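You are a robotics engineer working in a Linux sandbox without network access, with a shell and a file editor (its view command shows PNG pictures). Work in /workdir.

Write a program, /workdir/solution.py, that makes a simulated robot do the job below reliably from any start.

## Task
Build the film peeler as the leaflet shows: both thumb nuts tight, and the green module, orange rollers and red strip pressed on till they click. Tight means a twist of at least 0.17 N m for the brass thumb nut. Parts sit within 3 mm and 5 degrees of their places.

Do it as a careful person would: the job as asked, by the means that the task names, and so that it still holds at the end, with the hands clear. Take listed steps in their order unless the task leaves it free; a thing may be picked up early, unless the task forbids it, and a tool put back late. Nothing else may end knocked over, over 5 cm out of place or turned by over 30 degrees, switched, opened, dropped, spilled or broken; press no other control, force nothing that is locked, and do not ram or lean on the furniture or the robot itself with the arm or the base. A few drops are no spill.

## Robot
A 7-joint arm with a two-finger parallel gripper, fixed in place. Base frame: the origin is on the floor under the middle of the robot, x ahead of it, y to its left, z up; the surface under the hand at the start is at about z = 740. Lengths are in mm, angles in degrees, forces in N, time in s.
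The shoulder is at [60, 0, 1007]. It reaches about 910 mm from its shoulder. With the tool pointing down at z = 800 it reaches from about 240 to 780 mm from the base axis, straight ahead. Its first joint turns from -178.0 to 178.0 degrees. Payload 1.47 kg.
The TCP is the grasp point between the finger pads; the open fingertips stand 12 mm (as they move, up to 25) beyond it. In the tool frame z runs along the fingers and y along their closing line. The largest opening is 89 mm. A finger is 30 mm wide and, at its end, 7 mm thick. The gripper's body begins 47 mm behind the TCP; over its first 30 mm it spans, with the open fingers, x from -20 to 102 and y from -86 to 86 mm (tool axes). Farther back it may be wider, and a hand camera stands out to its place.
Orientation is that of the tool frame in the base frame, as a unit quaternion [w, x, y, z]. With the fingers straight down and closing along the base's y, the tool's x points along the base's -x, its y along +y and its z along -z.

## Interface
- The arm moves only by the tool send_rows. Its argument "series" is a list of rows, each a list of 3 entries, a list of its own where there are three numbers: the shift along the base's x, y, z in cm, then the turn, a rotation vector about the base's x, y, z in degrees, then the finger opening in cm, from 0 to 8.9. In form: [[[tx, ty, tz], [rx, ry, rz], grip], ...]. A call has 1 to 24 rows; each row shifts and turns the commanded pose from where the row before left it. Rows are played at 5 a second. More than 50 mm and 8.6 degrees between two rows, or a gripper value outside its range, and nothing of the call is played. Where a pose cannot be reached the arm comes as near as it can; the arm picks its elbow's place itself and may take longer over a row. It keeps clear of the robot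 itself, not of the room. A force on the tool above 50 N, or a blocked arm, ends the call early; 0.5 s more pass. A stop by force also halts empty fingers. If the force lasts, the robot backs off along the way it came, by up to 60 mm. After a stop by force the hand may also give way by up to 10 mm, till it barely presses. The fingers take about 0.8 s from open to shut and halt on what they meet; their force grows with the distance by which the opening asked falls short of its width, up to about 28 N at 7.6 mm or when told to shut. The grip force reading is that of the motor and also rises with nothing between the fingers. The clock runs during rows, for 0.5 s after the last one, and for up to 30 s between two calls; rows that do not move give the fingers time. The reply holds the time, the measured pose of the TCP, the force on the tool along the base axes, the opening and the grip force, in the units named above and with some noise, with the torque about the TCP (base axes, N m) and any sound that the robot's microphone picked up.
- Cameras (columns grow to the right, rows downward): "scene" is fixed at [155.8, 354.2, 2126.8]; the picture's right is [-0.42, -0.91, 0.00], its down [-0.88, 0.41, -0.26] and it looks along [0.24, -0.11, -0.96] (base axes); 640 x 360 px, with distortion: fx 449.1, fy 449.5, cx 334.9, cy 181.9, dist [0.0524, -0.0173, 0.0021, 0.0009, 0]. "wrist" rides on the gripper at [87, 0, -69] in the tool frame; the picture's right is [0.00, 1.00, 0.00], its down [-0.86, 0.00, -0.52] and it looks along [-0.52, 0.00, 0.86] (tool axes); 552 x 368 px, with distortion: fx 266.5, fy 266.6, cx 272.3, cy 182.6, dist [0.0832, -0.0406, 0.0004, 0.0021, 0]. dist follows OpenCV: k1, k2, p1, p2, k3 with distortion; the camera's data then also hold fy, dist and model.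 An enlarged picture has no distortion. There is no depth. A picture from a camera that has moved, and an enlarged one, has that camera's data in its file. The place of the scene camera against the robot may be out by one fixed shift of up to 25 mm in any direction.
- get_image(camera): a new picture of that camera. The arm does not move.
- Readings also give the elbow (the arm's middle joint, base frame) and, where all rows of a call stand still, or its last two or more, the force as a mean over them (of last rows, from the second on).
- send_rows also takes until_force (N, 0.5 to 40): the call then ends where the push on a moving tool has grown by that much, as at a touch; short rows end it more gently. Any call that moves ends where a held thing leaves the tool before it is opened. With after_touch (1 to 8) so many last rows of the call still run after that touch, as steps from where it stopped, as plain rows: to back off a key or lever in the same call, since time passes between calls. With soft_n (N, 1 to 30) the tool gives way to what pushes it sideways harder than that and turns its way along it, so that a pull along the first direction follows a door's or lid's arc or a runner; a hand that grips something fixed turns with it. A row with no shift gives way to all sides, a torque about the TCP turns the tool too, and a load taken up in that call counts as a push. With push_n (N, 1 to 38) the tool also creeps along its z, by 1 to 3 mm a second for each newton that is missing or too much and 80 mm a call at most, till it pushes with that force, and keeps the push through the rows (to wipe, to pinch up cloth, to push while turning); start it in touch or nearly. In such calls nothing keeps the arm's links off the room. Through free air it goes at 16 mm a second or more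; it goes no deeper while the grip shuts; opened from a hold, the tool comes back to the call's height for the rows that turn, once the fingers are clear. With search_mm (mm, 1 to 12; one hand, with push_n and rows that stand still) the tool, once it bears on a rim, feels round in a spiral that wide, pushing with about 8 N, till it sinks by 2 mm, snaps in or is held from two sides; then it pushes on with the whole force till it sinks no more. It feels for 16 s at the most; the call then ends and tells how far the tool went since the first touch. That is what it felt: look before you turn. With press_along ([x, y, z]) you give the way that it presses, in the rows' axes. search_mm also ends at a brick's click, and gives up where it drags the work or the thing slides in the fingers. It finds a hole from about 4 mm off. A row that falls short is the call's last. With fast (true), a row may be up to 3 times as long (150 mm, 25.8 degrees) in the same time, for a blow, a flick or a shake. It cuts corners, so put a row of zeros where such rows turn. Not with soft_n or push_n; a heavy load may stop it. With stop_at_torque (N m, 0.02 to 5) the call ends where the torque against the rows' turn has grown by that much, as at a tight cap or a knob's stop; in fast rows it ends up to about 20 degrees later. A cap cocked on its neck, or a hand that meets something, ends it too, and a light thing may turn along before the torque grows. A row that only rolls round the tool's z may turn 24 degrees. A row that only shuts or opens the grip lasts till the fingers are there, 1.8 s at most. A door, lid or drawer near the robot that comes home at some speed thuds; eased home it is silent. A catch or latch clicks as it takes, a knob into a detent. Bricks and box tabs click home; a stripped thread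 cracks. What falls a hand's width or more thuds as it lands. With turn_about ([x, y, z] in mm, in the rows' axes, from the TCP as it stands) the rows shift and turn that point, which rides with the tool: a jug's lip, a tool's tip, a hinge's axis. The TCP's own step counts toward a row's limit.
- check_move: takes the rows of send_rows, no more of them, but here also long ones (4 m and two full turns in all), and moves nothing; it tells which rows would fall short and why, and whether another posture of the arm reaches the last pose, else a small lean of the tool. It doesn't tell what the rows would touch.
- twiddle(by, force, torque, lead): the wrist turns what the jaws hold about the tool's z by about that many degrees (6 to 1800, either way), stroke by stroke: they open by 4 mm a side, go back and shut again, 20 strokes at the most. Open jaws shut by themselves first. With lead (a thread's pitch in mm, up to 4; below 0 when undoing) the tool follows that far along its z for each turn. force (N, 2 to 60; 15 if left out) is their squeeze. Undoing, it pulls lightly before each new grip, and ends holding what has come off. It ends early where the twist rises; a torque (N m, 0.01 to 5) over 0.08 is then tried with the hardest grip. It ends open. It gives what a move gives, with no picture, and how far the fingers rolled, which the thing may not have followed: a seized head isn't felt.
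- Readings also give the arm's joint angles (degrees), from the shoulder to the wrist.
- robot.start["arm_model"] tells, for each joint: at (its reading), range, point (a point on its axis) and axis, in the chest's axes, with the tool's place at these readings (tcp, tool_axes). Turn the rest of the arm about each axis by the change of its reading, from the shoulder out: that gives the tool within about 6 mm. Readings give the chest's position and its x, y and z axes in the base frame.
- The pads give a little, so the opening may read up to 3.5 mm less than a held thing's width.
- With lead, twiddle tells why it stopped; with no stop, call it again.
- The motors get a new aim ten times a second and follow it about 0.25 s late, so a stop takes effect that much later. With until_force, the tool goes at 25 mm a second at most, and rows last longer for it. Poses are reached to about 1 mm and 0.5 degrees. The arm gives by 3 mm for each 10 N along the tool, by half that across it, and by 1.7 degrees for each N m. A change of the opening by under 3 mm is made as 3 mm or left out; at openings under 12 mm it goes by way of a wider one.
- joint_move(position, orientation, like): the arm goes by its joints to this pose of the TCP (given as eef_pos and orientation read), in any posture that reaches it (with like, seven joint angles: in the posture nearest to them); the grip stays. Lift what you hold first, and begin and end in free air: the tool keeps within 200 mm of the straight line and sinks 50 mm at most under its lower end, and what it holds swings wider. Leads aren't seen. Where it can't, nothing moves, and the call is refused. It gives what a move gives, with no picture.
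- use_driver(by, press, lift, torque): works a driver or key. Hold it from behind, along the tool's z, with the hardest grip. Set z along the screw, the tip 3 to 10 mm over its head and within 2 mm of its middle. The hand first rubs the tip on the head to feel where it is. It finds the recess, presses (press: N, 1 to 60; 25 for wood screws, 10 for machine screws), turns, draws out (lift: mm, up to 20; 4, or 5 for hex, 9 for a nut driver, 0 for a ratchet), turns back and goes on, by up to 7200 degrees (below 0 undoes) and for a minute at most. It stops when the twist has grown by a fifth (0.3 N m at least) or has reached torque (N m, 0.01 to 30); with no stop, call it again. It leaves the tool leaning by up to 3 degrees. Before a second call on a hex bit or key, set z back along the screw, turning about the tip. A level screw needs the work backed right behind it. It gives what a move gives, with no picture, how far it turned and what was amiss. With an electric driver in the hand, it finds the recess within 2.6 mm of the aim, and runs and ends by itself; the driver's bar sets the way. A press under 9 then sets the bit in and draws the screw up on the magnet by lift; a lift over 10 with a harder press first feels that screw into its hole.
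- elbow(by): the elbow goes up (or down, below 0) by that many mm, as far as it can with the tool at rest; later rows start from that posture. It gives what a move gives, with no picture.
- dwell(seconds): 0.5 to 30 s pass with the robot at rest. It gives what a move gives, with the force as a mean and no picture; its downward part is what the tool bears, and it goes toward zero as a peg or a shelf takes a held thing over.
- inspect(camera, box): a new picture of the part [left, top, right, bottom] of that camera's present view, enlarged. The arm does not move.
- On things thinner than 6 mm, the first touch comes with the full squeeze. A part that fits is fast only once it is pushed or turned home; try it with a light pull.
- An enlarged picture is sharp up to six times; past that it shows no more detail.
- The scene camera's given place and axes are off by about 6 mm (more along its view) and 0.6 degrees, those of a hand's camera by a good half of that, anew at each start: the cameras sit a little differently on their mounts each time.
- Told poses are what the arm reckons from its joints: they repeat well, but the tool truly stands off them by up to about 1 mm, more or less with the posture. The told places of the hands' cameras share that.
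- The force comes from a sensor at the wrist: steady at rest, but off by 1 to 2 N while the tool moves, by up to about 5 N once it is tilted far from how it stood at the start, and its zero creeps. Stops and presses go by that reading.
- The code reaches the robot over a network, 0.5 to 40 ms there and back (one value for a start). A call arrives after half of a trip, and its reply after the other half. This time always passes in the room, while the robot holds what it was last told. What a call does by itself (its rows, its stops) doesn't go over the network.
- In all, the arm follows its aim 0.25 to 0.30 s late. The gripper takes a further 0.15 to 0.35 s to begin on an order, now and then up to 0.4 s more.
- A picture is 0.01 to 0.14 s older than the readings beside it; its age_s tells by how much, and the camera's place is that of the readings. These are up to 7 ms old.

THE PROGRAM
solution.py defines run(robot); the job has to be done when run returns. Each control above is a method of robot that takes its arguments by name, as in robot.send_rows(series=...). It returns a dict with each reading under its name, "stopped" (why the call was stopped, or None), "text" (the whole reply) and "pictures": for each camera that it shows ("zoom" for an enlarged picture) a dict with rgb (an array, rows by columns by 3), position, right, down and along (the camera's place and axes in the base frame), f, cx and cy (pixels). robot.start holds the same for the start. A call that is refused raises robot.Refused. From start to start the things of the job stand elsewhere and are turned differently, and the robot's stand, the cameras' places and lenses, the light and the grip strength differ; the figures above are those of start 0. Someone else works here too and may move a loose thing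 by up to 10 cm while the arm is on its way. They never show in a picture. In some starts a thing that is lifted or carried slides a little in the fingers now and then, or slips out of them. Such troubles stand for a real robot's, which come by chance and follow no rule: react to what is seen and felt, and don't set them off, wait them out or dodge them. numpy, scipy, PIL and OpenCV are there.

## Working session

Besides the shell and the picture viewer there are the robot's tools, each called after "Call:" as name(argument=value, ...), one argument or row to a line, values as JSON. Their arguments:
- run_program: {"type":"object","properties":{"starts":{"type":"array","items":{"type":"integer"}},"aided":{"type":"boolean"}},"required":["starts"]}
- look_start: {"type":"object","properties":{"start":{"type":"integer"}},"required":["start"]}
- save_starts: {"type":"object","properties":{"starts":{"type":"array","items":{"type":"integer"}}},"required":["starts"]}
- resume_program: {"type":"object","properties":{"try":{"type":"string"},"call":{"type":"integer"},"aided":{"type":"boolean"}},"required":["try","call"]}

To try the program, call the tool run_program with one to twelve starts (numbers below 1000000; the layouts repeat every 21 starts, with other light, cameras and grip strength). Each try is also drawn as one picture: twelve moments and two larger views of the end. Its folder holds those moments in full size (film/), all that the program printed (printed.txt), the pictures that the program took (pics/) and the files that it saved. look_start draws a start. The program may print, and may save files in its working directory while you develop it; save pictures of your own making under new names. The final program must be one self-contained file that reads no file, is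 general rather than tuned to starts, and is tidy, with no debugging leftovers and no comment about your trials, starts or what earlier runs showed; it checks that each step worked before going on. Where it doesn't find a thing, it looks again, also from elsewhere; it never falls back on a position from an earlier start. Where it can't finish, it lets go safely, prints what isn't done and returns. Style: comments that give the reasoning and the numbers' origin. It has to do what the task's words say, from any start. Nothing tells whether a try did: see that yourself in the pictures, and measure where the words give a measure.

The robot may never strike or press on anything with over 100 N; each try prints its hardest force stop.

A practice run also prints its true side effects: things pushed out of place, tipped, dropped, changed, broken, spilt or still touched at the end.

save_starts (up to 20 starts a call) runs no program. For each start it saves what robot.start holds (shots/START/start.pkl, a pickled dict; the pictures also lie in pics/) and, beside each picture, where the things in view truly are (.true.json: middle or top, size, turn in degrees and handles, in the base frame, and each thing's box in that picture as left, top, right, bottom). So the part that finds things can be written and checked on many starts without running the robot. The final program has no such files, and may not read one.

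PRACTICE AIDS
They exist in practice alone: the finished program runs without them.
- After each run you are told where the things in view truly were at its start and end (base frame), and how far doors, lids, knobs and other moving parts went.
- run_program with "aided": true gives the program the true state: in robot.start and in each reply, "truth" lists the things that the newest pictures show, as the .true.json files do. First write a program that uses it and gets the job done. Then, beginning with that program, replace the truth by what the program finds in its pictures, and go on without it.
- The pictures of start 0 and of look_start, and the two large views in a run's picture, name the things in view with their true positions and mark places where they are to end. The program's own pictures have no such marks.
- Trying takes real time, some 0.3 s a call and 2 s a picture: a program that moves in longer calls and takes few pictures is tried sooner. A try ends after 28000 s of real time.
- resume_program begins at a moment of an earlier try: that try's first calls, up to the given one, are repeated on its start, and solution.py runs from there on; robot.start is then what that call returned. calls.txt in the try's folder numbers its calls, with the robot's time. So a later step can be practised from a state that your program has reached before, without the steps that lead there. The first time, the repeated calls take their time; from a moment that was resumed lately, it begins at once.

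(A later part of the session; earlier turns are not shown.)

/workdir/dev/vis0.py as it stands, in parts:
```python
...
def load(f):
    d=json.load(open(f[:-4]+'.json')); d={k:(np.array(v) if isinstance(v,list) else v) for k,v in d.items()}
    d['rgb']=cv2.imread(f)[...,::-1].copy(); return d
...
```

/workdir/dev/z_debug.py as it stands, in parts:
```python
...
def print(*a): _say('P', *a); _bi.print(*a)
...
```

```bash
cd /workdir; cat src/f_room.py src/g_job.py
```

```text
# ---------------------------------------------------------------------------
# What is known of the table: the peeler, the loose parts and the free space.
# ---------------------------------------------------------------------------

class Room:
    def __init__(self, base, tint):
        self.base, self.tint = base, tint
        self.level = base.pose[2, 3] - PLATE
        self.fitted, self.loose = [], []        # the poses of fitted parts are on the base
        self.views = []                         # pictures, with their pixels of bare table

    @property
    def peeler(self):
        return [self.base] + [Thing(part.kind, self.base.pose @ part.pose) for part in self.fitted]

    def on_the_bench(self, thing):
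        """The parts lie round the base; things farther off belong to other work."""
        x, y, _ = apply(inv(self.base.pose), thing.pose[:3, 3])
        return abs(x) < 560 and thing.pose[0, 3] > 265 and y < 450

    def update(self, picture):
        """Strikes off the parts that have gone and enters those that the picture shows."""
        picture.sort_colours(self.tint, self.level)
        self.loose = [thing for thing in self.loose if not self.has_gone(picture, thing)]
        for kind in LEAFLET_ORDER:
            for thing in filter(self.on_the_bench, detect(picture, kind, self.level)):
                rivals = [other for other in self.loose if gap_between(thing, other) < -1
                          or norm((thing.pose - other.pose)[:3, 3]) < 8]
                # Of two readings of one place the newer holds, unless it is clearly the worse.
                if all(thing.score > other.score - 0.1 for other in rivals):
                    self.loose = [other for other in self.loose if other not in rivals] + [thing]

    @staticmethod
    def has_gone(picture, thing):
        shape = thing.kind.shape
        area = (picture.paint(shape, thing.pose) >= 0) & picture.open_view
        return (picture.shows(picture.pixels(apply(thing.pose, shape.corners))).mean() > 0.45
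                and area.sum() > 30 and picture.colours["table"][area].mean() > 0.75)

    def carve(self, picture):
        """A sight line that ends on the table or on a known part runs through free space."""
        bare = picture.colours["table"].copy()
        for thing in self.peeler + self.loose:
            bare |= grow(picture.paint(thing.kind.shape, thing.pose) >= 0, 6) & picture.open_view
        bare = cv2.medianBlur(bare.astype(np.uint8), 5) > 0
        self.views.append((picture, shrink(bare, 3)))

    def is_free(self, points):
        """Whether points keep off all that is no part: leaflet, wall and other people's work.

        Nothing there overhangs, so a high point is free if the place under it is; and the floor
        beyond the front edge is no obstacle, so the table's front strip stands in for it.
        """
        points = np.c_[np.maximum(points[:, 0], 360), points[:, 1],
                       np.clip(points[:, 2], self.level, self.level + 90)]
        for picture, bare in self.views:
            pixels = picture.pixels(points)
            seen = picture.shows(pixels) & (points[:, 2] < picture.eye[2] - 30)
            seen[seen] = bare[tuple(pixels[seen].round().astype(int).T[::-1])]
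            points = points[~seen]
            if not len(points):
                return True
        return False

    def clearance(self, shape, place, but=None):
        """How near a shape comes to the known things; 0 where it leaves the free space."""
        if not self.is_free(apply(place, shape.wire[::3])):
            return 0.0
        corners = apply(place, shape.corners)
        low, high = corners.min(0) - 20, corners.max(0) + 20
        gaps = [20.0]
        for thing in self.peeler + self.loose:
            other = apply(thing.pose, thing.kind.shape.corners)
            if thing is not but and (other.min(0) < high).all() and (other.max(0) > low).all():
                gaps.append(distance(shape, place, thing.kind.shape, thing.pose))
        return min(gaps)


def gap_between(one, other):
    return distance(one.kind.shape, one.pose, other.kind.shape, other.pose)


# ---------------------------------------------------------------------------
# Choosing a grip.
# ---------------------------------------------------------------------------

STAND_OFF = 100.0       # from this far back along the tool the part shows whole, above the fingers
TILTS = (0, 20, 30, 40, 48, 55, 62)


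@dataclass
class Grip:
    thing: Thing
    hold: Hold
    turn: float         # of the hold about the part's upright
    tilt: float

    @property
    def opening(self):
        return round(self.hold.width + 2 * self.hold.slack)

    @cached_property
    def tool(self):
        """An upright tool has the middle of its tips at the hold, a tilted one the pads' low
        corner, set off so that the part lies in the corner's middle."""
        hold, tilt = self.hold, self.tilt
        place = self.thing.pose @ flat(0, 0, 0, self.turn) @ flat(*hold.at, hold.tips, hold.heading)
        off = 5 * np.tan(np.radians(tilt - 45)) * bool(tilt)
        tips = (-PAD * np.sign(tilt), 0, fingertip(hold.width))
        return place @ pose((off, 0, 0), attitude(0, tilt)) @ inv(pose(tips))

    @property
    def in_hand(self):
        """The part in the tool's axes; a symmetrical one is counted as turned with the hold."""
        turn = self.turn if self.hold is self.thing.kind.hold else 0
        return Thing(self.thing.kind, inv(self.tool) @ self.thing.pose @ flat(0, 0, 0, turn))

    def clearance(self, room):
        hand, thing = hand_shape(self.opening), self.thing
        if (not in_reach(self.tool) or not in_reach(backed(self.tool, STAND_OFF))
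                or apply(self.tool, hand.corners)[:, 2].min() < room.level + 1
                or distance(hand, self.tool, thing.kind.shape, thing.pose) < 1):
            return 0.0
        least = 20.0
        for back in (0, 20, 50, STAND_OFF):
            least = min(least, room.clearance(hand, backed(self.tool, back), but=thing))
            if least <= 0:
                break
        return least


def best_grip(room, thing, holds, tilts, heading=None):
    """The grip with the least tilt and turn (from heading, if given) that has room to spare."""
    def effort(grip):
        turn = roll_of(grip.tool) if heading is None else wrap(heading_of(grip.tool) - heading)
        return abs(turn) / 60 + grip.tilt / 10 + norm(grip.hold.at) / 20

    grips = [Grip(thing, hold, turn, tilt) for hold in holds for tilt in tilts
             for turn in np.arange(0, 360, hold.period or 15)]
    best, least = None, np.inf
    for grip in sorted(filter(lambda grip: in_reach(grip.tool), grips), key=effort):
        if effort(grip) >= least:
            break
        clearance = grip.clearance(room)
        cost = effort(grip) + max(0, 8 - clearance)
        if clearance > 2 and cost < least:
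            best, least = grip, cost
    return best


def plan_grip(room, thing, heading=None):
    """The grip for fitting the part, or else one to fetch it to a better place."""
    kind = thing.kind
    return (best_grip(room, thing, [kind.hold], [0], heading)
            or best_grip(room, thing, kind.spares, TILTS, heading))


def resting_place(room, grip, start):
    """The nearest place to the tool's pose start where a part can be set down and taken anew."""
    held = grip.in_hand
    spots = [(x, y) for x in range(380, 741, 30) for y in room.base.pose[1, 3] + range(-390, 391, 30)]
    spots = [spot for spot in spots if 350 + 4 * grip.tilt < norm(spot - SHOULDER[:2]) < 690]
    for spot in sorted(spots, key=lambda spot: norm(spot - start[:2, 3])):
        for roll in (0, 35, -35, 70, -70):
            turn = bearing(spot) + roll - heading_of(grip.tool)
            there = Thing(held.kind, flat(*spot, room.level, yaw_of(grip.thing.pose) + turn))
            if room.clearance(held.kind.shape, there.pose, but=grip.thing) < 12:
                continue
            if (replace(grip, thing=there).clearance(room) > 6
                    and best_grip(room, there, [held.kind.hold], [0])):
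                return there
    raise Trouble(f"there is no room to set the {held.kind.name} down")


# ---------------------------------------------------------------------------
# The job.
# ---------------------------------------------------------------------------

TABLE = 740.0           # its height as the task gives it, good enough to find the base


def viewpoint(target, heading, tilt, distance_off):
    """The tool's pose in which the camera looks at target from that far."""
    rot = attitude(heading, tilt)
    return pose(target - rot @ apply(MOUNT, (0, 0, distance_off)), rot)


def overhead(x, y, z, tilt):
    """The tool's pose with the camera at that place; at a tilt of 31 it looks straight down."""
    rot = attitude(bearing((x, y)), tilt)
    return pose(np.array([x, y, z]) - rot @ MOUNT[:3, 3], rot)


class Job:
    def __init__(self, robot):
        self.arm = Arm(robot)
        self.room = None
        self.held = None        # the part in the fingers, in the tool's axes
        self.grip = None        # how it was taken

    # ----- Looking ---------------------------------------------------------

    def find_base(self):
        self.arm.unwind(overhead(560, 0, TABLE + 450, 22))
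        for x, y in ((560, 0), (560, 220), (560, -220), (650, 100), (480, -100)):
            self.arm.move(overhead(x, y, TABLE + 450, 22))
            picture = self.arm.picture()
            tint = picture.table_tint()
            picture.sort_colours(tint, TABLE)
            found = [base for base in detect(picture, BASE, TABLE) if base.score > 0.7]
            if found:
                return max(found, key=lambda base: base.score), tint
        raise Trouble("the base is nowhere to be seen")

    def calibrate(self, base):
        """The camera sits some millimetres and up to a degree off its told place. The base is
        measured from six sides; only the right correction makes all six agree."""
        sights, corners = [], BASE.shape.corners[::8]
        for heading, tilt, far in ((0, 30, 300), (-70, 0, 240), (-50, 35, 210),
                                   (0, 0, 200), (50, 35, 210), (70, 0, 240)):
            self.arm.move(viewpoint(apply(base.pose, (0, 0, 15)), heading, tilt, far))
            picture = self.arm.picture()
            picture = self.arm.enlarged(picture, base, 15)
            seen = fit([picture], base, (10, 10, 8, 2, 2, 4), 14)
            seen = fit([picture], seen, (10, 10, 8, 2, 2, 4), 1.5)
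            if seen.score > 0.6:
                sights.append((picture, picture.pixels(apply(seen.pose, corners))))
        if len(sights) < 4:
            raise Trouble("the base could not be measured")

        def misses(values, plate):
            place = base.pose @ nudge(values[6:])
            return np.concatenate([
                (picture.project(apply(inv(picture.told @ nudge(values[:6])) @ place, corners))
                 - pixels).ravel() / picture.scale(place[:3, 3]) for picture, pixels in sights]
                + [[30 * (place[2, 3] - z) for z in plate]])

        def solve(*plate):
            values = least_squares(misses, np.zeros(12), args=(plate,)).x
            return nudge(values[:6]), Thing(BASE, base.pose @ nudge(values[6:]))

        self.arm.camera_error, base = solve(self.feel_plate(solve()[1]))
        return base

    def feel_plate(self, base):
        """The plate's height by a light touch on its bare back corner: pictures tell depth worst,
        and the fingertips have to be right to a millimetre."""
        spot = base.pose @ pose((-62, 38, fingertip(0)), attitude(90))
        self.arm.opening = 0
        self.arm.move(raised(spot, 80))
        self.arm.move(raised(spot, 5))
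        if not self.arm.feel(raised(spot, -4), 2, 0.7):
            raise Trouble("the base is not felt where it is seen")
        height = self.arm.tool[2, 3] - 25
        self.arm.move(raised(spot, 80))
        return height

    def survey(self, shift=0.0):
        """Looks over the table round the base, from above all that stands on it."""
        room, pictures = self.room, []
        self.arm.opening = WIDEST
        self.rise(room.level + 290)
        for x, y, tilt in ((720, 110, 34), (680, 330, 36), (500, 300, 18), (500, 0, 18),
                           (500, -300, 18), (680, -330, 36), (720, -110, 34)):
            self.arm.move(overhead(x - abs(shift), room.base.pose[1, 3] + y + shift,
                                   room.level + 410, tilt))
            pictures.append(self.arm.picture())
            room.update(pictures[-1])
        for picture in pictures:
            room.carve(picture)

    def choose(self, kind):
        """The next part of a kind: a sure one before a doubtful one, then the nearest."""
        for shift in (None, 50, -50):
            if shift:
                self.survey(shift)
            found = [thing for thing in self.room.loose if thing.kind is kind]
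            found.sort(key=lambda thing: norm((thing.pose - self.room.base.pose)[:2, 3])
                       + 3000 * max(0, 0.8 - thing.score))
            for thing in found:
                grip = plan_grip(self.room, thing)
                if grip:
                    return grip
        raise Trouble(f"no {kind.name} that can be gripped is to be seen")

    def measure(self, picture, thing):
        """A loose part's exact place, or None if a close look shows that it is no such part."""
        zoom = self.arm.enlarged(picture, thing, 8)
        others = [other for other in self.room.peeler + self.room.loose if other is not thing]
        turns = (0, 180) if thing.kind.period == 360 else (0,)
        seen = max((fit([zoom], Thing(thing.kind, thing.pose @ flat(0, 0, 0, turn)),
                        lying(thing.kind), 3, others) for turn in turns),
                   key=lambda seen: seen.score)
        self.room.loose.remove(thing)
        if seen.score < 0.45:
            return None
        self.room.loose.append(seen)
        return seen

    # ----- Moving ----------------------------------------------------------

    def bodies(self, tool):
        """The hand and what it holds, with the tool at that pose."""
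        gap = self.arm.gap if self.held else self.arm.opening
        hand = [(hand_shape(round(gap)), tool)]
        return hand + ([(self.held.kind.shape, tool @ self.held.pose)] if self.held else [])

    def lowest(self, tool):
        return min(apply(place, shape.corners)[:, 2].min() for shape, place in self.bodies(tool))

    def above(self, tool, z):
        """The pose raised as far as needed to have nothing of hand and part under z."""
        return raised(tool, max(0.0, z - self.lowest(tool)))

    def rise(self, z):
        """Straight up, and nearer to the robot where the arm would not reach."""
        goal = self.above(self.arm.aim, z)
        if goal[2, 3] > self.arm.aim[2, 3] + 0.5:
            for _ in range(20):
                goal = goal if in_reach(goal) else flat(-10, 0, 0) @ goal
            self.arm.move(goal, 30)

    def way_is_clear(self, way):
        for start, goal in zip(way, way[1:]):
            count = steps_for(start, goal, 25, 12)
            for tool in between(start, goal, np.arange(1, count + 1) / count):
                if not in_reach(tool) and tool is not goal:
                    return False
                if any(self.room.clearance(*body) < 8 for body in self.bodies(tool)):
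                    return False
        return True

    def travel(self, goal):
        """Up, across and down to goal: as low as is clear, directly or by way of the base."""
        room, start = self.room, self.arm.aim
        for height in (50, 90, 130):
            first, last = (self.above(tool, room.level + height) for tool in (start, goal))
            over = (*room.base.pose[:2, 3], max(first[2, 3], last[2, 3]))
            ways = [[first, last], [first] + [self.above(pose(over, tool[:3, :3]), room.level + 90)
                                              for tool in (first, last)] + [last]]
            way = next(filter(self.way_is_clear, ways), None)
            if way:
                break
        for tool in (way or ways[-1]) + [goal]:
            if not np.allclose(tool, self.arm.aim, atol=0.01):
                self.arm.move(tool, 30 if self.held else 45)

    # ----- Picking up ------------------------------------------------------

    def approach(self, kind):
        """Brings the hand before a part and returns its grip, checked from close by, since the
        part may have been moved in the meantime."""
        grip = self.choose(kind)
        for _ in range(8):
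            self.arm.opening = grip.opening
            self.travel(backed(grip.tool, STAND_OFF))
            picture = self.arm.picture()
            self.room.update(picture)
            near = [thing for thing in self.room.loose if thing.kind is kind
                    and norm((thing.pose - grip.thing.pose)[:2, 3]) < 20]
            thing = self.measure(picture, near[0]) if near else None
            self.room.carve(picture)
            again = thing and plan_grip(self.room, thing, heading_of(grip.tool))
            if again and norm(turn_of(again.tool[:3, :3] @ grip.tool[:3, :3].T)) < 21:
                return again
            grip = again or self.choose(kind)
        raise Trouble(f"no {kind.name} could be measured")

    def take(self, grip):
        arm, kind = self.arm, grip.thing.kind
        arm.opening = grip.opening
        arm.move(backed(grip.tool, 30))
        if arm.feel(grip.tool, 3, 4):
            if norm((arm.tool - grip.tool)[:3, 3]) > 2.5:
                raise Trouble(f"the fingers met something on the way to the {kind.name}")
            arm.move(raised(arm.aim, 1))
        arm.grip(0)
        if not -3.5 < arm.gap - grip.hold.width < 1.5:      # the pads give by up to 3.5 mm
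            raise Trouble(f"the fingers shut to {arm.gap} mm on the {kind.name}")
        self.room.loose.remove(grip.thing)
        place = inv(arm.tool) @ grip.tool @ grip.in_hand.pose
        place[1, 3] = grip.in_hand.pose[1, 3]               # the fingers centre it between them
        self.held, self.grip = Thing(kind, place), grip

    def let_go(self, opening):
        self.held = None
        self.arm.grip(opening)
        self.arm.move(backed(self.arm.aim, 45), 20)

    def set_down(self, there):
        goal = there.pose @ inv(self.held.pose)
        self.travel(raised(goal, 8))
        self.arm.feel(raised(goal, -2), 2, 1)
        self.let_go(self.grip.opening + 4)
        self.room.loose.append(there)

    def pick(self, kind):
        """Takes a part as it is held for fitting; one that lies badly is first fetched nearer."""
        for _ in range(3):
            grip = self.approach(kind)
            if grip.hold is kind.hold:
                return self.take(grip)
            there = resting_place(self.room, grip, grip.tool)
            self.take(grip)
            self.set_down(there)
        raise Trouble(f"the {kind.name} could not be brought into reach")

    # ----- Fitting ---------------------------------------------------------

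    def sight(self):
        """Measures the base and the held part from one place, so that the camera's errors
        cancel; the part may have slid in the fingers."""
        room, picture = self.room, self.arm.picture()
        expected = Thing(self.held.kind, picture.tool @ self.held.pose)
        zoom = self.arm.enlarged(picture, expected, 7)
        turn = bool(expected.kind.period)
        part = fit([zoom], expected, (3, 3, 0, 0, 0, turn), 5, room.peeler)
        if norm((part.pose - expected.pose)[:3, 3]) > 1.8 or part.score < 0.55:
            part = fit([zoom], expected, (3, 3, 3, 4, 4, turn), 6, room.peeler)
            note("   slid", (inv(expected.pose) @ part.pose)[:3, 3])
        base = fit([picture], room.base, (2, 2, 0.3, 0, 0, 1), 2.5, room.peeler[1:] + [part])
        if part.score < 0.4 or base.score < 0.4:
            raise Trouble(f"the {part.kind.name} is not to be made out over its place")
        room.base = base
        self.held = Thing(part.kind, inv(zoom.tool) @ part.pose)

    def height(self, seat):
        """How far the held part still is above its seat."""
        return (inv(self.room.base.pose @ seat) @ self.arm.tool @ self.held.pose)[2, 3]

    def lower(self, seat):
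        """Lowers the held part on to its seat; where it lands on a rim, it feels for the hole."""
        arm, kind = self.arm, self.held.kind
        mouth = kind.mouth - seat[2, 3]

        def tool_at(height):
            return self.room.base.pose @ raised(seat, height) @ inv(self.held.pose)

        self.travel(tool_at(mouth + 7))
        for _ in range(3):
            self.sight()
            arm.move(tool_at(mouth + 2))
            if not arm.feel(tool_at(max(mouth - 6, -1.5)), 3, 1) and mouth > 5:
                arm.feel(tool_at(-1.5), 4, 2)
            note("   lowered", round(self.height(seat), 2))
            home = mouth if kind is NUT else 2
            for radius in (2, 3):
                if self.height(seat) > home:
                    arm.push(30 if kind.clicks else 8, search_mm=radius)
                    note("   searched", round(self.height(seat), 2))
            if self.height(seat) <= home:
                return
            arm.move(raised(arm.aim, mouth + 7 - self.height(seat)), 10)
        raise Trouble(f"the {kind.name} does not go down on to its place")

    def press(self, clicks):
        """Pushes the held part home, no harder than it takes to click."""
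        for force in (12, 20, 30, 36):
            if self.arm.clicks > clicks:
                return
            self.arm.feel(raised(self.arm.aim, -3 - force / 2.5), force, 1)
        if self.arm.clicks == clicks:
            raise Trouble(f"the {self.held.kind.name} does not click")

    def tighten(self, seat):
        for _ in range(6):
            reply = self.arm.call("twiddle", by=1800, force=15, torque=0.24, lead=2.0)
            note("   twiddled", round(self.height(seat), 2))
            if reply["stopped"]:
                break

    def insert(self, place):
        arm, room, kind = self.arm, self.room, self.held.kind
        now = yaw_of(inv(room.base.pose) @ arm.tool @ self.held.pose)
        seat = flat(*place, 180 * (kind.period == 180 and abs(now) > 90))
        clicks = arm.clicks
        self.lower(seat)
        if kind.clicks:
            self.press(clicks)
        if kind is NUT:
            self.tighten(seat)
        note("   home", round(self.height(seat), 2))
        self.let_go(max(self.grip.opening, arm.gap))
        picture = arm.picture()
        expected = Thing(kind, room.base.pose @ seat)
        seen = fit([arm.enlarged(picture, expected, 8)], expected,
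                   (1, 1, 5, 2, 2, 2 * bool(kind.period)), 4, room.peeler)
        room.fitted.append(Thing(kind, seat))

    # ----- The whole -------------------------------------------------------

    def recover(self):
        """After a step that failed: puts aside what is still held, and looks at the table."""
        arm, room = self.arm, self.room
        if self.held and abs(arm.gap - self.grip.hold.width) < 3.5 and arm.opening == 0:
            self.set_down(resting_place(room, self.grip, arm.tool))
        else:
            self.let_go(max(arm.gap + 6, arm.opening))
        spot = arm.tool[:3, 3]
        arm.opening = WIDEST
        self.rise(room.level + 200)
        arm.move(overhead(*spot[:2], room.level + 330, 25))
        room.update(arm.picture())

    def build(self):
        base, tint = self.find_base()
        self.room = Room(self.calibrate(base), tint)
        self.survey()
        for kind in LEAFLET_ORDER:
            for place in kind.seats:
                for attempt in range(4):
                    try:
                        self.pick(kind)
                        self.insert(place)
                        break
                    except Trouble as trouble:
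                        print(trouble)
                        if attempt == 3 or "to be seen" in str(trouble):
                            raise
                        self.recover()
        self.rise(self.room.level + 200)


def run(robot):
    try:
        Job(robot).build()
    except Trouble as trouble:
        print("not done:", trouble)
```

```bash
cd /workdir; cat dev/z_debug.py dev/y_gym1.py dev/pc.py dev/vis0.py dev/lg.sh dev/sheet.py; nproc; free -g
```

```text
# ----- development logging -----
import time as _time, pickle as _pickle, traceback as _tb, builtins as _bi
np.set_printoptions(precision=2, suppress=True, linewidth=200)
_log = open('log.txt', 'w', buffering=1); _n = [0]; _job = [None]
def _say(*a): _bi.print(*a, file=_log)
def print(*a): _say('P', *a); _bi.print(*a)
def note(*a): _say('N', *a)
def _six(T): return np.r_[T[:3, 3], turn_of(T[:3, :3])]
class _Robot:
    def __init__(s, r): s.r = r; s.start = r.start; s.Refused = r.Refused
    def __getattr__(s, name):
        def f(**k):
            r = getattr(s.r, name)(**k); _n[0] += 1
            if name in ('get_image', 'inspect'): _say(' #%d %s' % (_n[0], name)); return r
            known = ('time_s', 'eef_pos', 'orientation', 'force:', 'ft_torque', 'finger_gap', 'grip_force', 'joint', 'elbow', 'chest')
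            extra = [l for l in r['text'].split('\n') if not l.startswith(known + ('stopped', 'mean force'))]
            o = {a: b for a, b in k.items() if a not in ('series', 'position', 'orientation', 'like')}
            _say(' #%d %s%s t%.0f' % (_n[0], name[:4], len(k['series']) if 'series' in k else '', r.get('time_s', 0)), o or '', r.get('eef_pos'), 'F', r.get('force'), 'g', r.get('finger_gap'), 'j', [round(a) for a in r.get('joint angles', [])], ('STOP ' + r['stopped'].replace('stopped in ', '').replace('the force on the tool changed by as much as was asked', 'touch').split('; the commanded')[0]) if r['stopped'] else '', extra or '')
            return r
        return f
_fit = fit
def fit(pictures, thing, spread, reach, others=()):
    out = _fit(pictures, thing, spread, reach, others); p = pictures[0]
    if not p.colours and _job[0] is not None:
        piv = flat(*thing.pose[:3, 3], yaw_of(thing.pose))
        _say('  fit', thing.kind.name, _six(inv(piv) @ out.pose @ inv(thing.pose) @ piv), 'score %.2f' % out.score)
        im = cv2.resize((255 * (p.rgb[..., ::-1] / 255.) ** .75).astype(np.uint8), None, fx=1, fy=1)
        for u in visible_edges(p, out, others)[1]: cv2.circle(im, tuple((u * 16).astype(int)), 14, (255, 0, 255), -1, cv2.LINE_AA, 4)
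        cv2.imwrite('fit_%04d_%s.jpg' % (_n[0], thing.kind.name.split()[-1]), im)
        _pickle.dump(dict(told=p.told, error=p.error, gap=_job[0].arm.gap, kind=thing.kind.name, start=thing.pose, out=out.pose, spread=spread, reach=reach, others=[(o.kind.name, o.pose) for o in others]), open('fit_%04d_%s.pkl' % (_n[0], thing.kind.name.split()[-1]), 'wb'))
    return out
def _wrap(cls, name, before=None, after=None):
    if not hasattr(cls, name): return
    g = getattr(cls, name)
    def f(s, *a, **k):
        if before: _say(name.upper(), before(s, *a, **k))
        t = _time.process_time(); r = g(s, *a, **k)
        if after: _say(name, '->', after(s, r))
        return r
    setattr(cls, name, f)
_th = lambda t: t and '%s(%.0f,%.0f,%.0f y%.0f l%.0f s%.2f)' % (t.kind.name.split()[-1], *t.pose[:3, 3], yaw_of(t.pose), lean_of(t.pose), t.score)
_gr = lambda g: g and '%s w%g at%s tilt%g roll%.0f' % (_th(g.thing), g.hold.width, g.hold.at, g.tilt, roll_of(g.tool))
_wrap(Job, 'calibrate', after=lambda s, r: (_six(s.arm.camera_error), _six(r.pose), lean_of(r.pose).round(2)))
_wrap(Job, 'survey', after=lambda s, r: [_th(t) for t in sorted(s.room.loose, key=lambda t: t.kind.name)])
_wrap(Job, 'choose', after=lambda s, r: _gr(r))
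_wrap(Job, 'take', before=lambda s, g: _gr(g))
_wrap(Job, 'set_down', before=lambda s, *a: [_th(t) for t in a if isinstance(t, Thing)])
_wrap(Job, 'insert', before=lambda s, seat: (s.held.kind.name, np.array(seat)))
_wrap(Job, 'feel_plate', before=lambda s, b: (_six(b.pose),), after=lambda s, r: r)
def _scene(s):
    r = s.arm.robot; sc = r.start['pictures']['scene']; d = s.arm.tool[:3, 3] * [1, 1, 0] + [0, 0, 750] - sc['position']
    u = int(np.clip(sc['cx'] + sc['f'] * (d @ sc['right']) / (d @ sc['along']), 80, 560)); v = int(np.clip(sc['cy'] + sc['f'] * (d @ sc['down']) / (d @ sc['along']), 45, 315))
    r.get_image(camera='wrist'); return ''
_wrap(Job, 'recover', before=_scene)
_init = Job.__init__
def _i(s, r): _job[0] = s; _init(s, r)
Job.__init__ = _i
_run = run
def run(robot):
    t = _time.time()
    try: _run(_Robot(robot))
    except Exception: _say(_tb.format_exc()); raise
    finally: _say('real', round(_time.time() - t), 'cpu', round(_time.process_time()))


# ----- gym: survey, then drop parts and photograph them -----
import json as _json
def _build(self):
    base, tint = self.find_base()
    self.room = room = Room(self.calibrate(base), tint); arm = self.arm
    n0 = _n[0]; self.survey()
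    dump = dict(error=arm.camera_error, base=room.base.pose, tint=tint, calls=(n0, _n[0]), drops=[])
    _pickle.dump(dump, open('room.pkl', 'wb'))
    rng = np.random.default_rng(int(abs(room.base.pose[0, 3]) * 1000))
    kinds = [SERVO, NUT, PINCH, DRIVE, SERVO, PINCH, DRIVE, MODULE, STRIP, BAR]
    NAMES = {FRAME: 'servo frame', BAR: 'clamp bar', SERVO: 'blue servo', PINCH: 'black pinch roller', NUT: 'brass thumb nut', DRIVE: 'orange drive roller', STRIP: 'red keeper strip', MODULE: 'green'}
    done = 0
    for i in rng.permutation(len(kinds)):
        kind = kinds[i]
        grips = [g for g in (best_grip(room, t, [kind.hold], [0]) for t in room.loose if t.kind is kind and t.score > .7) if g and abs(roll_of(g.tool)) < 120]
        if not grips or done >= 6: continue
        try:
            g = grips[0]; arm.opening = g.opening; self.travel(backed(g.tool, STAND_OFF))
            t = self.measure(arm.picture(), g.thing); g = t and best_grip(room, t, [kind.hold], [0], heading_of(g.tool))
            if not g: continue
            self.take(g); done += 1
            onbase = rng.random() < 0.4
            if onbase:
                goal = room.base.pose @ flat(rng.uniform(-70, 70), rng.uniform(-30, 30), 63) @ inv(self.held.pose)
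            else:
                spots = [(x, y) for x in range(480, 680, 20) for y in range(-300, 560, 20) if norm(np.array([x, y]) - SHOULDER[:2]) < 650 and abs(y - room.base.pose[1, 3]) < 380]
                sc = [min(min(norm(t.pose[:2, 3] - s) for t in room.loose), norm(room.base.pose[:2, 3] - s) - 110) + rng.uniform(0, 30) for s in spots]
                s = spots[int(np.argmax(sc))]
                goal = self.above(pose((*s, 0), attitude(bearing(s) + rng.uniform(-40, 40), rng.uniform(45, 62))), room.level + rng.uniform(15, 60))
            self.travel(goal); where = (arm.tool @ self.held.pose)[:3, 3]
            self.held = None; arm.grip(WIDEST); self.rise(room.level + 150)
            arm.move(overhead(*where[:2], room.level + 330, 25))
            r = arm.robot.get_image(camera='wrist'); first = _n[0]
            c = [t for t in r.get('truth', []) if t['name'].startswith(NAMES[kind]) and all(norm(o.pose[:2, 3] - t['centre'][:2]) > 12 for o in room.loose if o.kind is kind) and all(norm(np.array(d['truth']['centre']) - t['centre']) > 4 for d in dump['drops'] if d['truth'])]
            tr = min(c, key=lambda t: norm(where - t['centre']), default=None)
            at = np.array(tr['centre'] if tr else [*where[:2], room.level + 20]) + rng.normal(0, 3, 3)
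            _say('DROP', kind.name, 'base' if onbase else 'table', where, tr and {k: tr[k] for k in ('centre', 'tilt', 'yaw')})
            calls = []
            for roll, tilt in ((-75, 0), (0, 45), (75, 0), (-35, 35), (35, 35), (0, 20)):
                v = viewpoint(at, bearing(at) + roll, tilt, 210)
                if len(calls) < 3 and in_reach(v) and room.clearance(hand_shape(89), v) > 10:
                    self.travel(v); p = arm.picture(); calls.append(_n[0])
                    arm.enlarged(p, Thing(kind, pose(at - [0, 0, 10])), 20)
            dump['drops'].append(dict(kind=kind.name, first=first, calls=calls, at=at, truth=tr, onbase=onbase, loose=[(o.kind.name, o.pose) for o in room.loose]))
            _pickle.dump(dump, open('room.pkl', 'wb'))
        except Trouble as e:
            _say('P', e); self.held = None; arm.grip(40); self.rise(room.level + 150)
    r = arm.call('elbow', by=150)
Job.build = _build
"pc.py RUN call... -> picture files of these calls"
import sys,glob,os
def table(run):
    fs=sorted(glob.glob(f'/workdir/runs/{run}/pics/*.png'),key=lambda f:int(os.path.basename(f).split('_')[0]))[2:]
    ns=[int(l.split()[0]) for l in open(f'/workdir/runs/{run}/calls.txt') if l.split()[-1] in('get_image','inspect')]
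    return dict(zip(ns,fs))
if __name__=='__main__':
    t=table(sys.argv[1]); print(' '.join(t[int(n)] for n in sys.argv[2:]))
"dev helpers: load pictures, triangulate, rectify"
import json,cv2,numpy as np
from scipy.optimize import least_squares
def load(f):
    d=json.load(open(f[:-4]+'.json')); d={k:(np.array(v) if isinstance(v,list) else v) for k,v in d.items()}
    d['rgb']=cv2.imread(f)[...,::-1].copy(); return d
def proj(p,P):
    d=np.asarray(P,float)-p['position']; z=d@p['along']
    return np.stack([p['cx']+p['f']*(d@p['right'])/z,p['cy']+p['f']*(d@p['down'])/z],-1)
def ray(p,u,v):
    return p['along']+p['right']*(u-p['cx'])/p['f']+p['down']*(v-p['cy'])/p['f']
def onz(p,u,v,z):
    r=ray(p,u,v); return p['position']+r*(z-p['position'][2])/r[2]
# lg.sh RUN FROM TO : compact log between call numbers
awk -v a=$2 -v b=$3 '/^ #/{n=substr($1,2)+0} n>=a&&n<=b' /workdir/runs/$1/log.txt | grep -v 'get_image\|inspect' | sed -e "s/ \[\"stopped in row.*//; s/the force on the tool changed by as much.*/touch/; s/\['mean force[^']*'\]//; s/'until_force'/uf/; s/STOP stopped in/STOP/" | cut -c1-${4:-260}
import sys,cv2,numpy as np,os
out=sys.argv[1]; cols=int(sys.argv[2]); sc=float(sys.argv[3]); fs=sys.argv[4:]
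ims=[]
for f in fs:
    im=cv2.imread(f); im=cv2.resize(im,None,fx=sc,fy=sc,interpolation=cv2.INTER_CUBIC if sc>1 else cv2.INTER_AREA)
    cv2.putText(im,os.path.basename(f)[:-4],(3,14),0,0.5,(0,0,255),1); ims.append(im)
H=max(i.shape[0] for i in ims); W=max(i.shape[1] for i in ims)
rows=(len(ims)+cols-1)//cols
S=np.zeros((rows*H,cols*W,3),np.uint8)
for k,im in enumerate(ims): S[k//cols*H:k//cols*H+im.shape[0],k%cols*W:k%cols*W+im.shape[1]]=im
cv2.imwrite(out,S)
2
               total        used        free      shared  buff/cache   available
Mem:               3           0           3           0           0           3
Swap:              0           0           0
```

```bash
cd /workdir; for i in 0 1 2 3 4 5 6 7 8 9 10 11; do echo "== $i"; grep -h "DROP\|^P \|real" runs/013_start$i/log.txt | sed -e "s/'centre'://; s/'tilt'/tilt/; s/'yaw'/yaw/" | cut -c1-170; done; grep -h "elbo" -B1 runs/013_start[0-3]/log.txt | cut -c1-250
```

```text
== 0
DROP pinch roller base [565.58 162.11 819.09] { [635.0, 145.0, 750.0], tilt: 0, yaw: 97.0}
DROP servo base [518.12 158.74 817.89] { [519.0, 158.0, 773.0], tilt: 0, yaw: -90.0}
P the fingers met something on the way to the red strip
DROP pinch roller base [571.93 219.99 817.8 ] { [570.0, 220.0, 770.0], tilt: 17, yaw: -135.0}
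DROP orange roller base [550.9  207.31 819.42] { [447.0, 283.0, 750.0], tilt: 111, yaw: -50.0}
P the fingers shut to 0.0 mm on the orange roller
real 319 cpu 16
== 1
P the fingers shut to 0.0 mm on the thumb nut
DROP pinch roller base [536.65 260.52 818.17] { [538.0, 260.0, 766.0], tilt: 0, yaw: 26.0}
P the fingers shut to 0.0 mm on the orange roller
P the fingers met something on the way to the orange roller
P the fingers met something on the way to the servo
P the fingers shut to 0.0 mm on the servo
P the fingers met something on the way to the red strip
real 246 cpu 16
== 2
DROP servo table [508.73 491.4  778.39] { [514.0, 493.0, 757.0], tilt: 0, yaw: -69.0}
DROP thumb nut table [489.63 500.21 779.83] { [459.0, 489.0, 747.0], tilt: 180, yaw: 105.0}
P the fingers shut to 0.0 mm on the pinch roller
P the fingers shut to 0.0 mm on the orange roller
P the fingers met something on the way to the orange roller
P the arm was stopped: stopped in row 4: the held thing left the tool; the commanded pose is now the measured one
P the fingers shut to 0.0 mm on the red strip
P the fingers met something on the way to the servo
real 267 cpu 15
== 3
DROP pinch roller table [ 499.66 -119.89  801.74] { [510.0, -128.0, 750.0], tilt: 0, yaw: 111.0}
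DROP green module base [577.92 148.74 820.69] None
P the fingers met something on the way to the red strip
DROP pinch roller table [ 530.49 -141.64  791.38] { [572.0, -215.0, 750.0], tilt: 0, yaw: 150.0}
P the fingers met something on the way to the servo
P the fingers met something on the way to the servo
P the fingers met something on the way to the orange roller
P the fingers shut to 0.0 mm on the orange roller
real 291 cpu 16
== 4
DROP servo base [596.   213.18 819.37] { [635.0, 210.0, 772.0], tilt: 90, yaw: -93.0}
DROP orange roller base [604.69 122.16 819.56] { [630.0, 147.0, 770.0], tilt: 26, yaw: -141.0}
DROP servo table [508.06 -42.04 804.46] { [513.0, -42.0, 757.0], tilt: 0, yaw: -94.0}
DROP pinch roller table [509.65 -14.32 774.39] { [536.0, -11.0, 752.0], tilt: 122, yaw: 10.0}
P the fingers shut to 0.0 mm on the orange roller
P the arm was stopped: stopped in row 4: the force on the tool passed its limit at 50 N (the readings are from after the stop); the commanded pose is now the measured one
P the fingers shut to 0.0 mm on the pinch roller
real 331 cpu 14
== 5
DROP pinch roller table [512.36 -48.46 794.55] { [510.0, -49.0, 750.0], tilt: 0, yaw: 145.0}
P the fingers shut to 0.0 mm on the green module
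P the fingers met something on the way to the orange roller
DROP servo base [564.11 141.67 820.51] { [662.0, 143.0, 749.0], tilt: 90, yaw: -36.0}
DROP clamp bar table [494.39 477.9  842.83] { [521.0, 515.0, 744.0], tilt: 0, yaw: 53.0}
DROP orange roller table [499.33 505.14 767.83] { [474.0, 509.0, 751.0], tilt: 90, yaw: -159.0}
DROP pinch roller table [505.63 492.16 772.69] { [505.0, 490.0, 758.0], tilt: 0, yaw: -44.0}
real 355 cpu 16
== 6
DROP thumb nut base [539.68 327.68 818.01] { [502.0, 332.0, 763.0], tilt: 180, yaw: 131.0}
DROP orange roller base [526.49 233.3  818.91] { [527.0, 233.0, 766.0], tilt: 0, yaw: -58.0}
P the fingers shut to 0.0 mm on the pinch roller
DROP orange roller table [516.82 -62.42 783.73] { [491.0, -48.0, 751.0], tilt: 90, yaw: -141.0}
DROP servo table [ 646.91 -105.45  776.42] { [651.0, -107.0, 757.0], tilt: 0, yaw: -101.0}
DROP pinch roller table [623.65  17.24 786.09] { [633.0, 23.0, 750.0], tilt: 0, yaw: -61.0}
real 344 cpu 14
== 7
DROP red strip base [544.21 205.5  817.48] None
P the fingers met something on the way to the pinch roller
DROP orange roller base [545.95 175.87 817.78] { [428.0, 149.0, 751.0], tilt: 90, yaw: -13.0}
DROP clamp bar table [501.16 488.54 855.87] { [546.0, 507.0, 744.0], tilt: 0, yaw: -158.0}
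P the fingers met something on the way to the orange roller
P the fingers met something on the way to the pinch roller
real 291 cpu 15
== 8
DROP orange roller table [510.24 472.71 789.  ] { [487.0, 460.0, 751.0], tilt: 90, yaw: -90.0}
P the fingers shut to 0.0 mm on the servo
P the fingers shut to 0.0 mm on the servo
P the fingers met something on the way to the thumb nut
P the arm was stopped: stopped in row 1: the held thing left the tool; the commanded pose is now the measured one
DROP pinch roller base [532.53 103.9  818.75] { [532.0, 104.0, 766.0], tilt: 0, yaw: 118.0}
P the fingers shut to 0.0 mm on the orange roller
P the fingers shut to 51.2 mm on the green module
real 282 cpu 14
== 9
DROP servo table [527.07 453.84 807.26] { [532.0, 457.0, 757.0], tilt: 0, yaw: -61.0}
DROP orange roller table [482.96 454.93 779.09] { [485.0, 455.0, 750.0], tilt: 0, yaw: 99.0}
DROP thumb nut table [494.81 436.52 807.51] { [493.0, 458.0, 750.0], tilt: 31, yaw: -103.0}
DROP pinch roller table [502.18 465.96 796.27] { [501.0, 456.0, 765.0], tilt: 26, yaw: -21.0}
DROP pinch roller table [482.32 492.8  794.83] { [482.0, 507.0, 750.0], tilt: 0, yaw: 118.0}
DROP servo base [575.86 183.18 817.95] { [579.0, 185.0, 773.0], tilt: 0, yaw: -87.0}
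real 393 cpu 16
== 10
DROP thumb nut table [515.02 165.11 801.09] { [516.0, 164.0, 747.0], tilt: 0, yaw: 65.0}
P the fingers met something on the way to the servo
DROP orange roller table [508.87 259.71 766.33] { [504.0, 253.0, 750.0], tilt: 0, yaw: -73.0}
DROP pinch roller table [524.09 260.76 781.52] { [542.0, 264.0, 750.0], tilt: 0, yaw: 132.0}
DROP red strip table [499.49 246.33 804.77] None
DROP clamp bar table [514.91 257.98 860.88] { [542.0, 294.0, 758.0], tilt: 8, yaw: -129.0}
DROP servo base [568.08 -64.59 817.92] { [623.0, -21.0, 756.0], tilt: 90, yaw: 3.0}
real 395 cpu 14
== 11
P the fingers shut to 0.0 mm on the pinch roller
DROP servo base [557.51  34.16 818.97] { [587.0, 64.0, 765.0], tilt: 90, yaw: -164.0}
P the fingers met something on the way to the orange roller
DROP thumb nut base [563.47 -85.22 818.57] { [635.0, -79.0, 747.0], tilt: 0, yaw: 171.0}
DROP orange roller table [631.   355.84 766.51] { [628.0, 354.0, 750.0], tilt: 0, yaw: 164.0}
DROP pinch roller table [613.66 371.27 781.59] { [533.0, 450.0, 753.0], tilt: 90, yaw: -30.0}
DROP clamp bar base [547.9  -25.09 818.77] { [529.0, -25.0, 760.0], tilt: 180, yaw: -89.0}
DROP servo base [559.2  -92.95 818.47] { [564.0, -118.0, 772.0], tilt: 90, yaw: -159.0}
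real 427 cpu 16
 #162 send8 t222  [494.0, -95.1, 921.5] F [0.0, 0.1, 0.0] g 40.0 j [36, 54, -86, 99, -122, -80, 123]  
 #163 elbo t224 {'by': 150} [494.2, -94.8, 922.4] F [0.1, 0.1, -0.1] g 40.0 j [8, 26, -30, 93, -164, -62, 156]  ['out of reach, approached as far as the arm can: row 1']
--
  fit pinch roller [-1.15  2.45  0.    0.    0.    0.  ] score 0.29
 #134 elbo t181 {'by': 150} [299.3, -26.0, 877.2] F [0.0, -0.2, 0.1] g 21.8 j [125, 11, -137, 141, -170, -47, 172]  ['out of reach, approached as far as the arm can: row 1']
--
 #147 send8 t200  [552.4, -125.1, 913.5] F [-0.6, 0.0, 0.3] g 39.9 j [19, 60, -75, 73, -123, -85, 116]  
 #148 elbo t201 {'by': 150} [552.2, -125.3, 914.2] F [-0.6, 0.2, 0.0] g 39.9 j [4, 44, -35, 69, -155, -73, 135]  ['out of reach, approached as far as the arm can: row 1']
--
 #157 send8 t210  [449.1, 90.4, 915.5] F [0.1, -0.1, -0.1] g 40.0 j [-42, 49, 86, 107, 130, -76, -130]  
 #158 elbo t212 {'by': 150} [449.5, 90.4, 916.4] F [-0.1, 0.0, 0.1] g 40.0 j [-12, 21, 33, 102, 167, -61, -165]  ['out of reach, approached as far as the arm can: row 1']
```

```bash
cd /workdir; grep -n "STOP" runs/013_start4/log.txt | cut -c1-300; echo; grep -n "STOP" runs/013_start8/log.txt | cut -c1-300; ls runs/013_start4 | head -30; ls runs/013_start4/film; python3 - <<'E'
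import pickle
d=pickle.load(open('/workdir/shots/0/start.pkl','rb'))
print(d.keys())
print(d['arm_model'])
E
```

```text
37: #24 send13 t28 {'until_force': 2} [635.3, 231.8, 781.1] F [-0.1, 0.2, 0.9] g 0.0 j [3, 45, 24, 88, -22, 52, 34] STOP row 6: touch 
191: #158 send5 t228  [521.6, 180.1, 792.6] F [-0.1, -0.2, 0.5] g 34.8 j [60, 72, -77, 89, -106, -78, 114] STOP row 4: the force on the tool passed its limit at 50 N (the readings are from after the stop) ['stops so far: 1, the hardest at 50 N']

37: #24 send13 t29 {'until_force': 2} [585.4, 231.4, 780.7] F [-0.2, 0.0, 0.7] g 0.0 j [3, 36, 24, 102, -19, 46, 36] STOP row 10: touch 
120: #91 send9 t125 {'until_force': 3} [604.7, 252.4, 782.8] F [-0.5, -0.4, 0.3] g 34.9 j [34, 86, -84, 27, -93, -86, 132] STOP row 4: touch ['out of reach, approached as far as the arm can: row 4 (row 4: the arm is stretched; short by 5.0 mm and 0.0 degrees)']
131: #99 send8 t134 {'until_force': 3} [605.0, -115.7, 777.4] F [-0.3, -0.9, 0.6] g 14.8 j [11, 81, -77, 54, -105, -84, 153] STOP row 2: touch 
132: #100 send1 t135  [604.9, -116.4, 777.1] F [-0.6, -0.5, 1.1] g 21.6 j [11, 82, -76, 54, -105, -84, 153] STOP row 1: the held thing left the tool 
calls.txt
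film
film.png
fit_0006_base.jpg
fit_0006_base.pkl
fit_0009_base.jpg
fit_0009_base.pkl
fit_0012_base.jpg
fit_0012_base.pkl
fit_0015_base.jpg
fit_0015_base.pkl
fit_0018_base.jpg
fit_0018_base.pkl
fit_0021_base.jpg
fit_0021_base.pkl
fit_0044_servo.jpg
fit_0044_servo.pkl
fit_0070_roller.jpg
fit_0070_roller.pkl
fit_0098_servo.jpg
fit_0098_servo.pkl
fit_0124_roller.jpg
fit_0124_roller.pkl
fit_0150_roller.jpg
fit_0150_roller.pkl
fit_0164_module.jpg
fit_0164_module.pkl
fit_0168_roller.jpg
fit_0168_roller.pkl
log.txt
00_0s.png
01_19s.png
02_37s.png
03_57s.png
04_75s.png
05_95s.png
06_107s.png
07_131s.png
08_156s.png
09_186s.png
10_222s.png
11_249s.png
dict_keys(['stopped', 'text', 'time_s', 'eef_pos', 'orientation', 'force', 'ft_torque', 'finger_gap', 'grip_force', 'joint angles', 'elbow', 'chest position', 'chest axes', 'pictures', 'arm_model'])
{'at': [87.23, -42.2, -61.51, 123.7, -36.66, 81.67, -140.4], 'range': [[-175.0, 175.0], [-116.0, 118.0], [-175.0, 175.0], [-3.0, 181.0], [-175.0, 175.0], [-95.0, 178.0], [-175.0, 175.0]], 'point': [[60.0, 0.0, 0.0], [60.0, 0.0, 0.0], [50.5, -196.6, 217.0], [97.5, -180.3, 233.9], [395.0, 5.8, 245.9], [395.0, 5.8, 245.9], [453.7, 54.2, 149.0]], 'axis': [[0.0, 0.0, 1.0], [-0.9988, 0.0484, 0.0], [-0.0325, -0.671, 0.7408], [-0.445, 0.6734, 0.5904], [0.7626, 0.6306, -0.1445], [-0.6373, 0.7706, -0.0005], [0.0006, -0.0002, -1.0]], 'slides': [False, False, False, False, False, False, False], 'tcp': [453.7, 54.1, -0.8], 'tool_axes': [[-1.0, 0.0002, -0.0006], [0.0002, 1.0, -0.0002], [0.0006, -0.0002, -1.0]]}
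```

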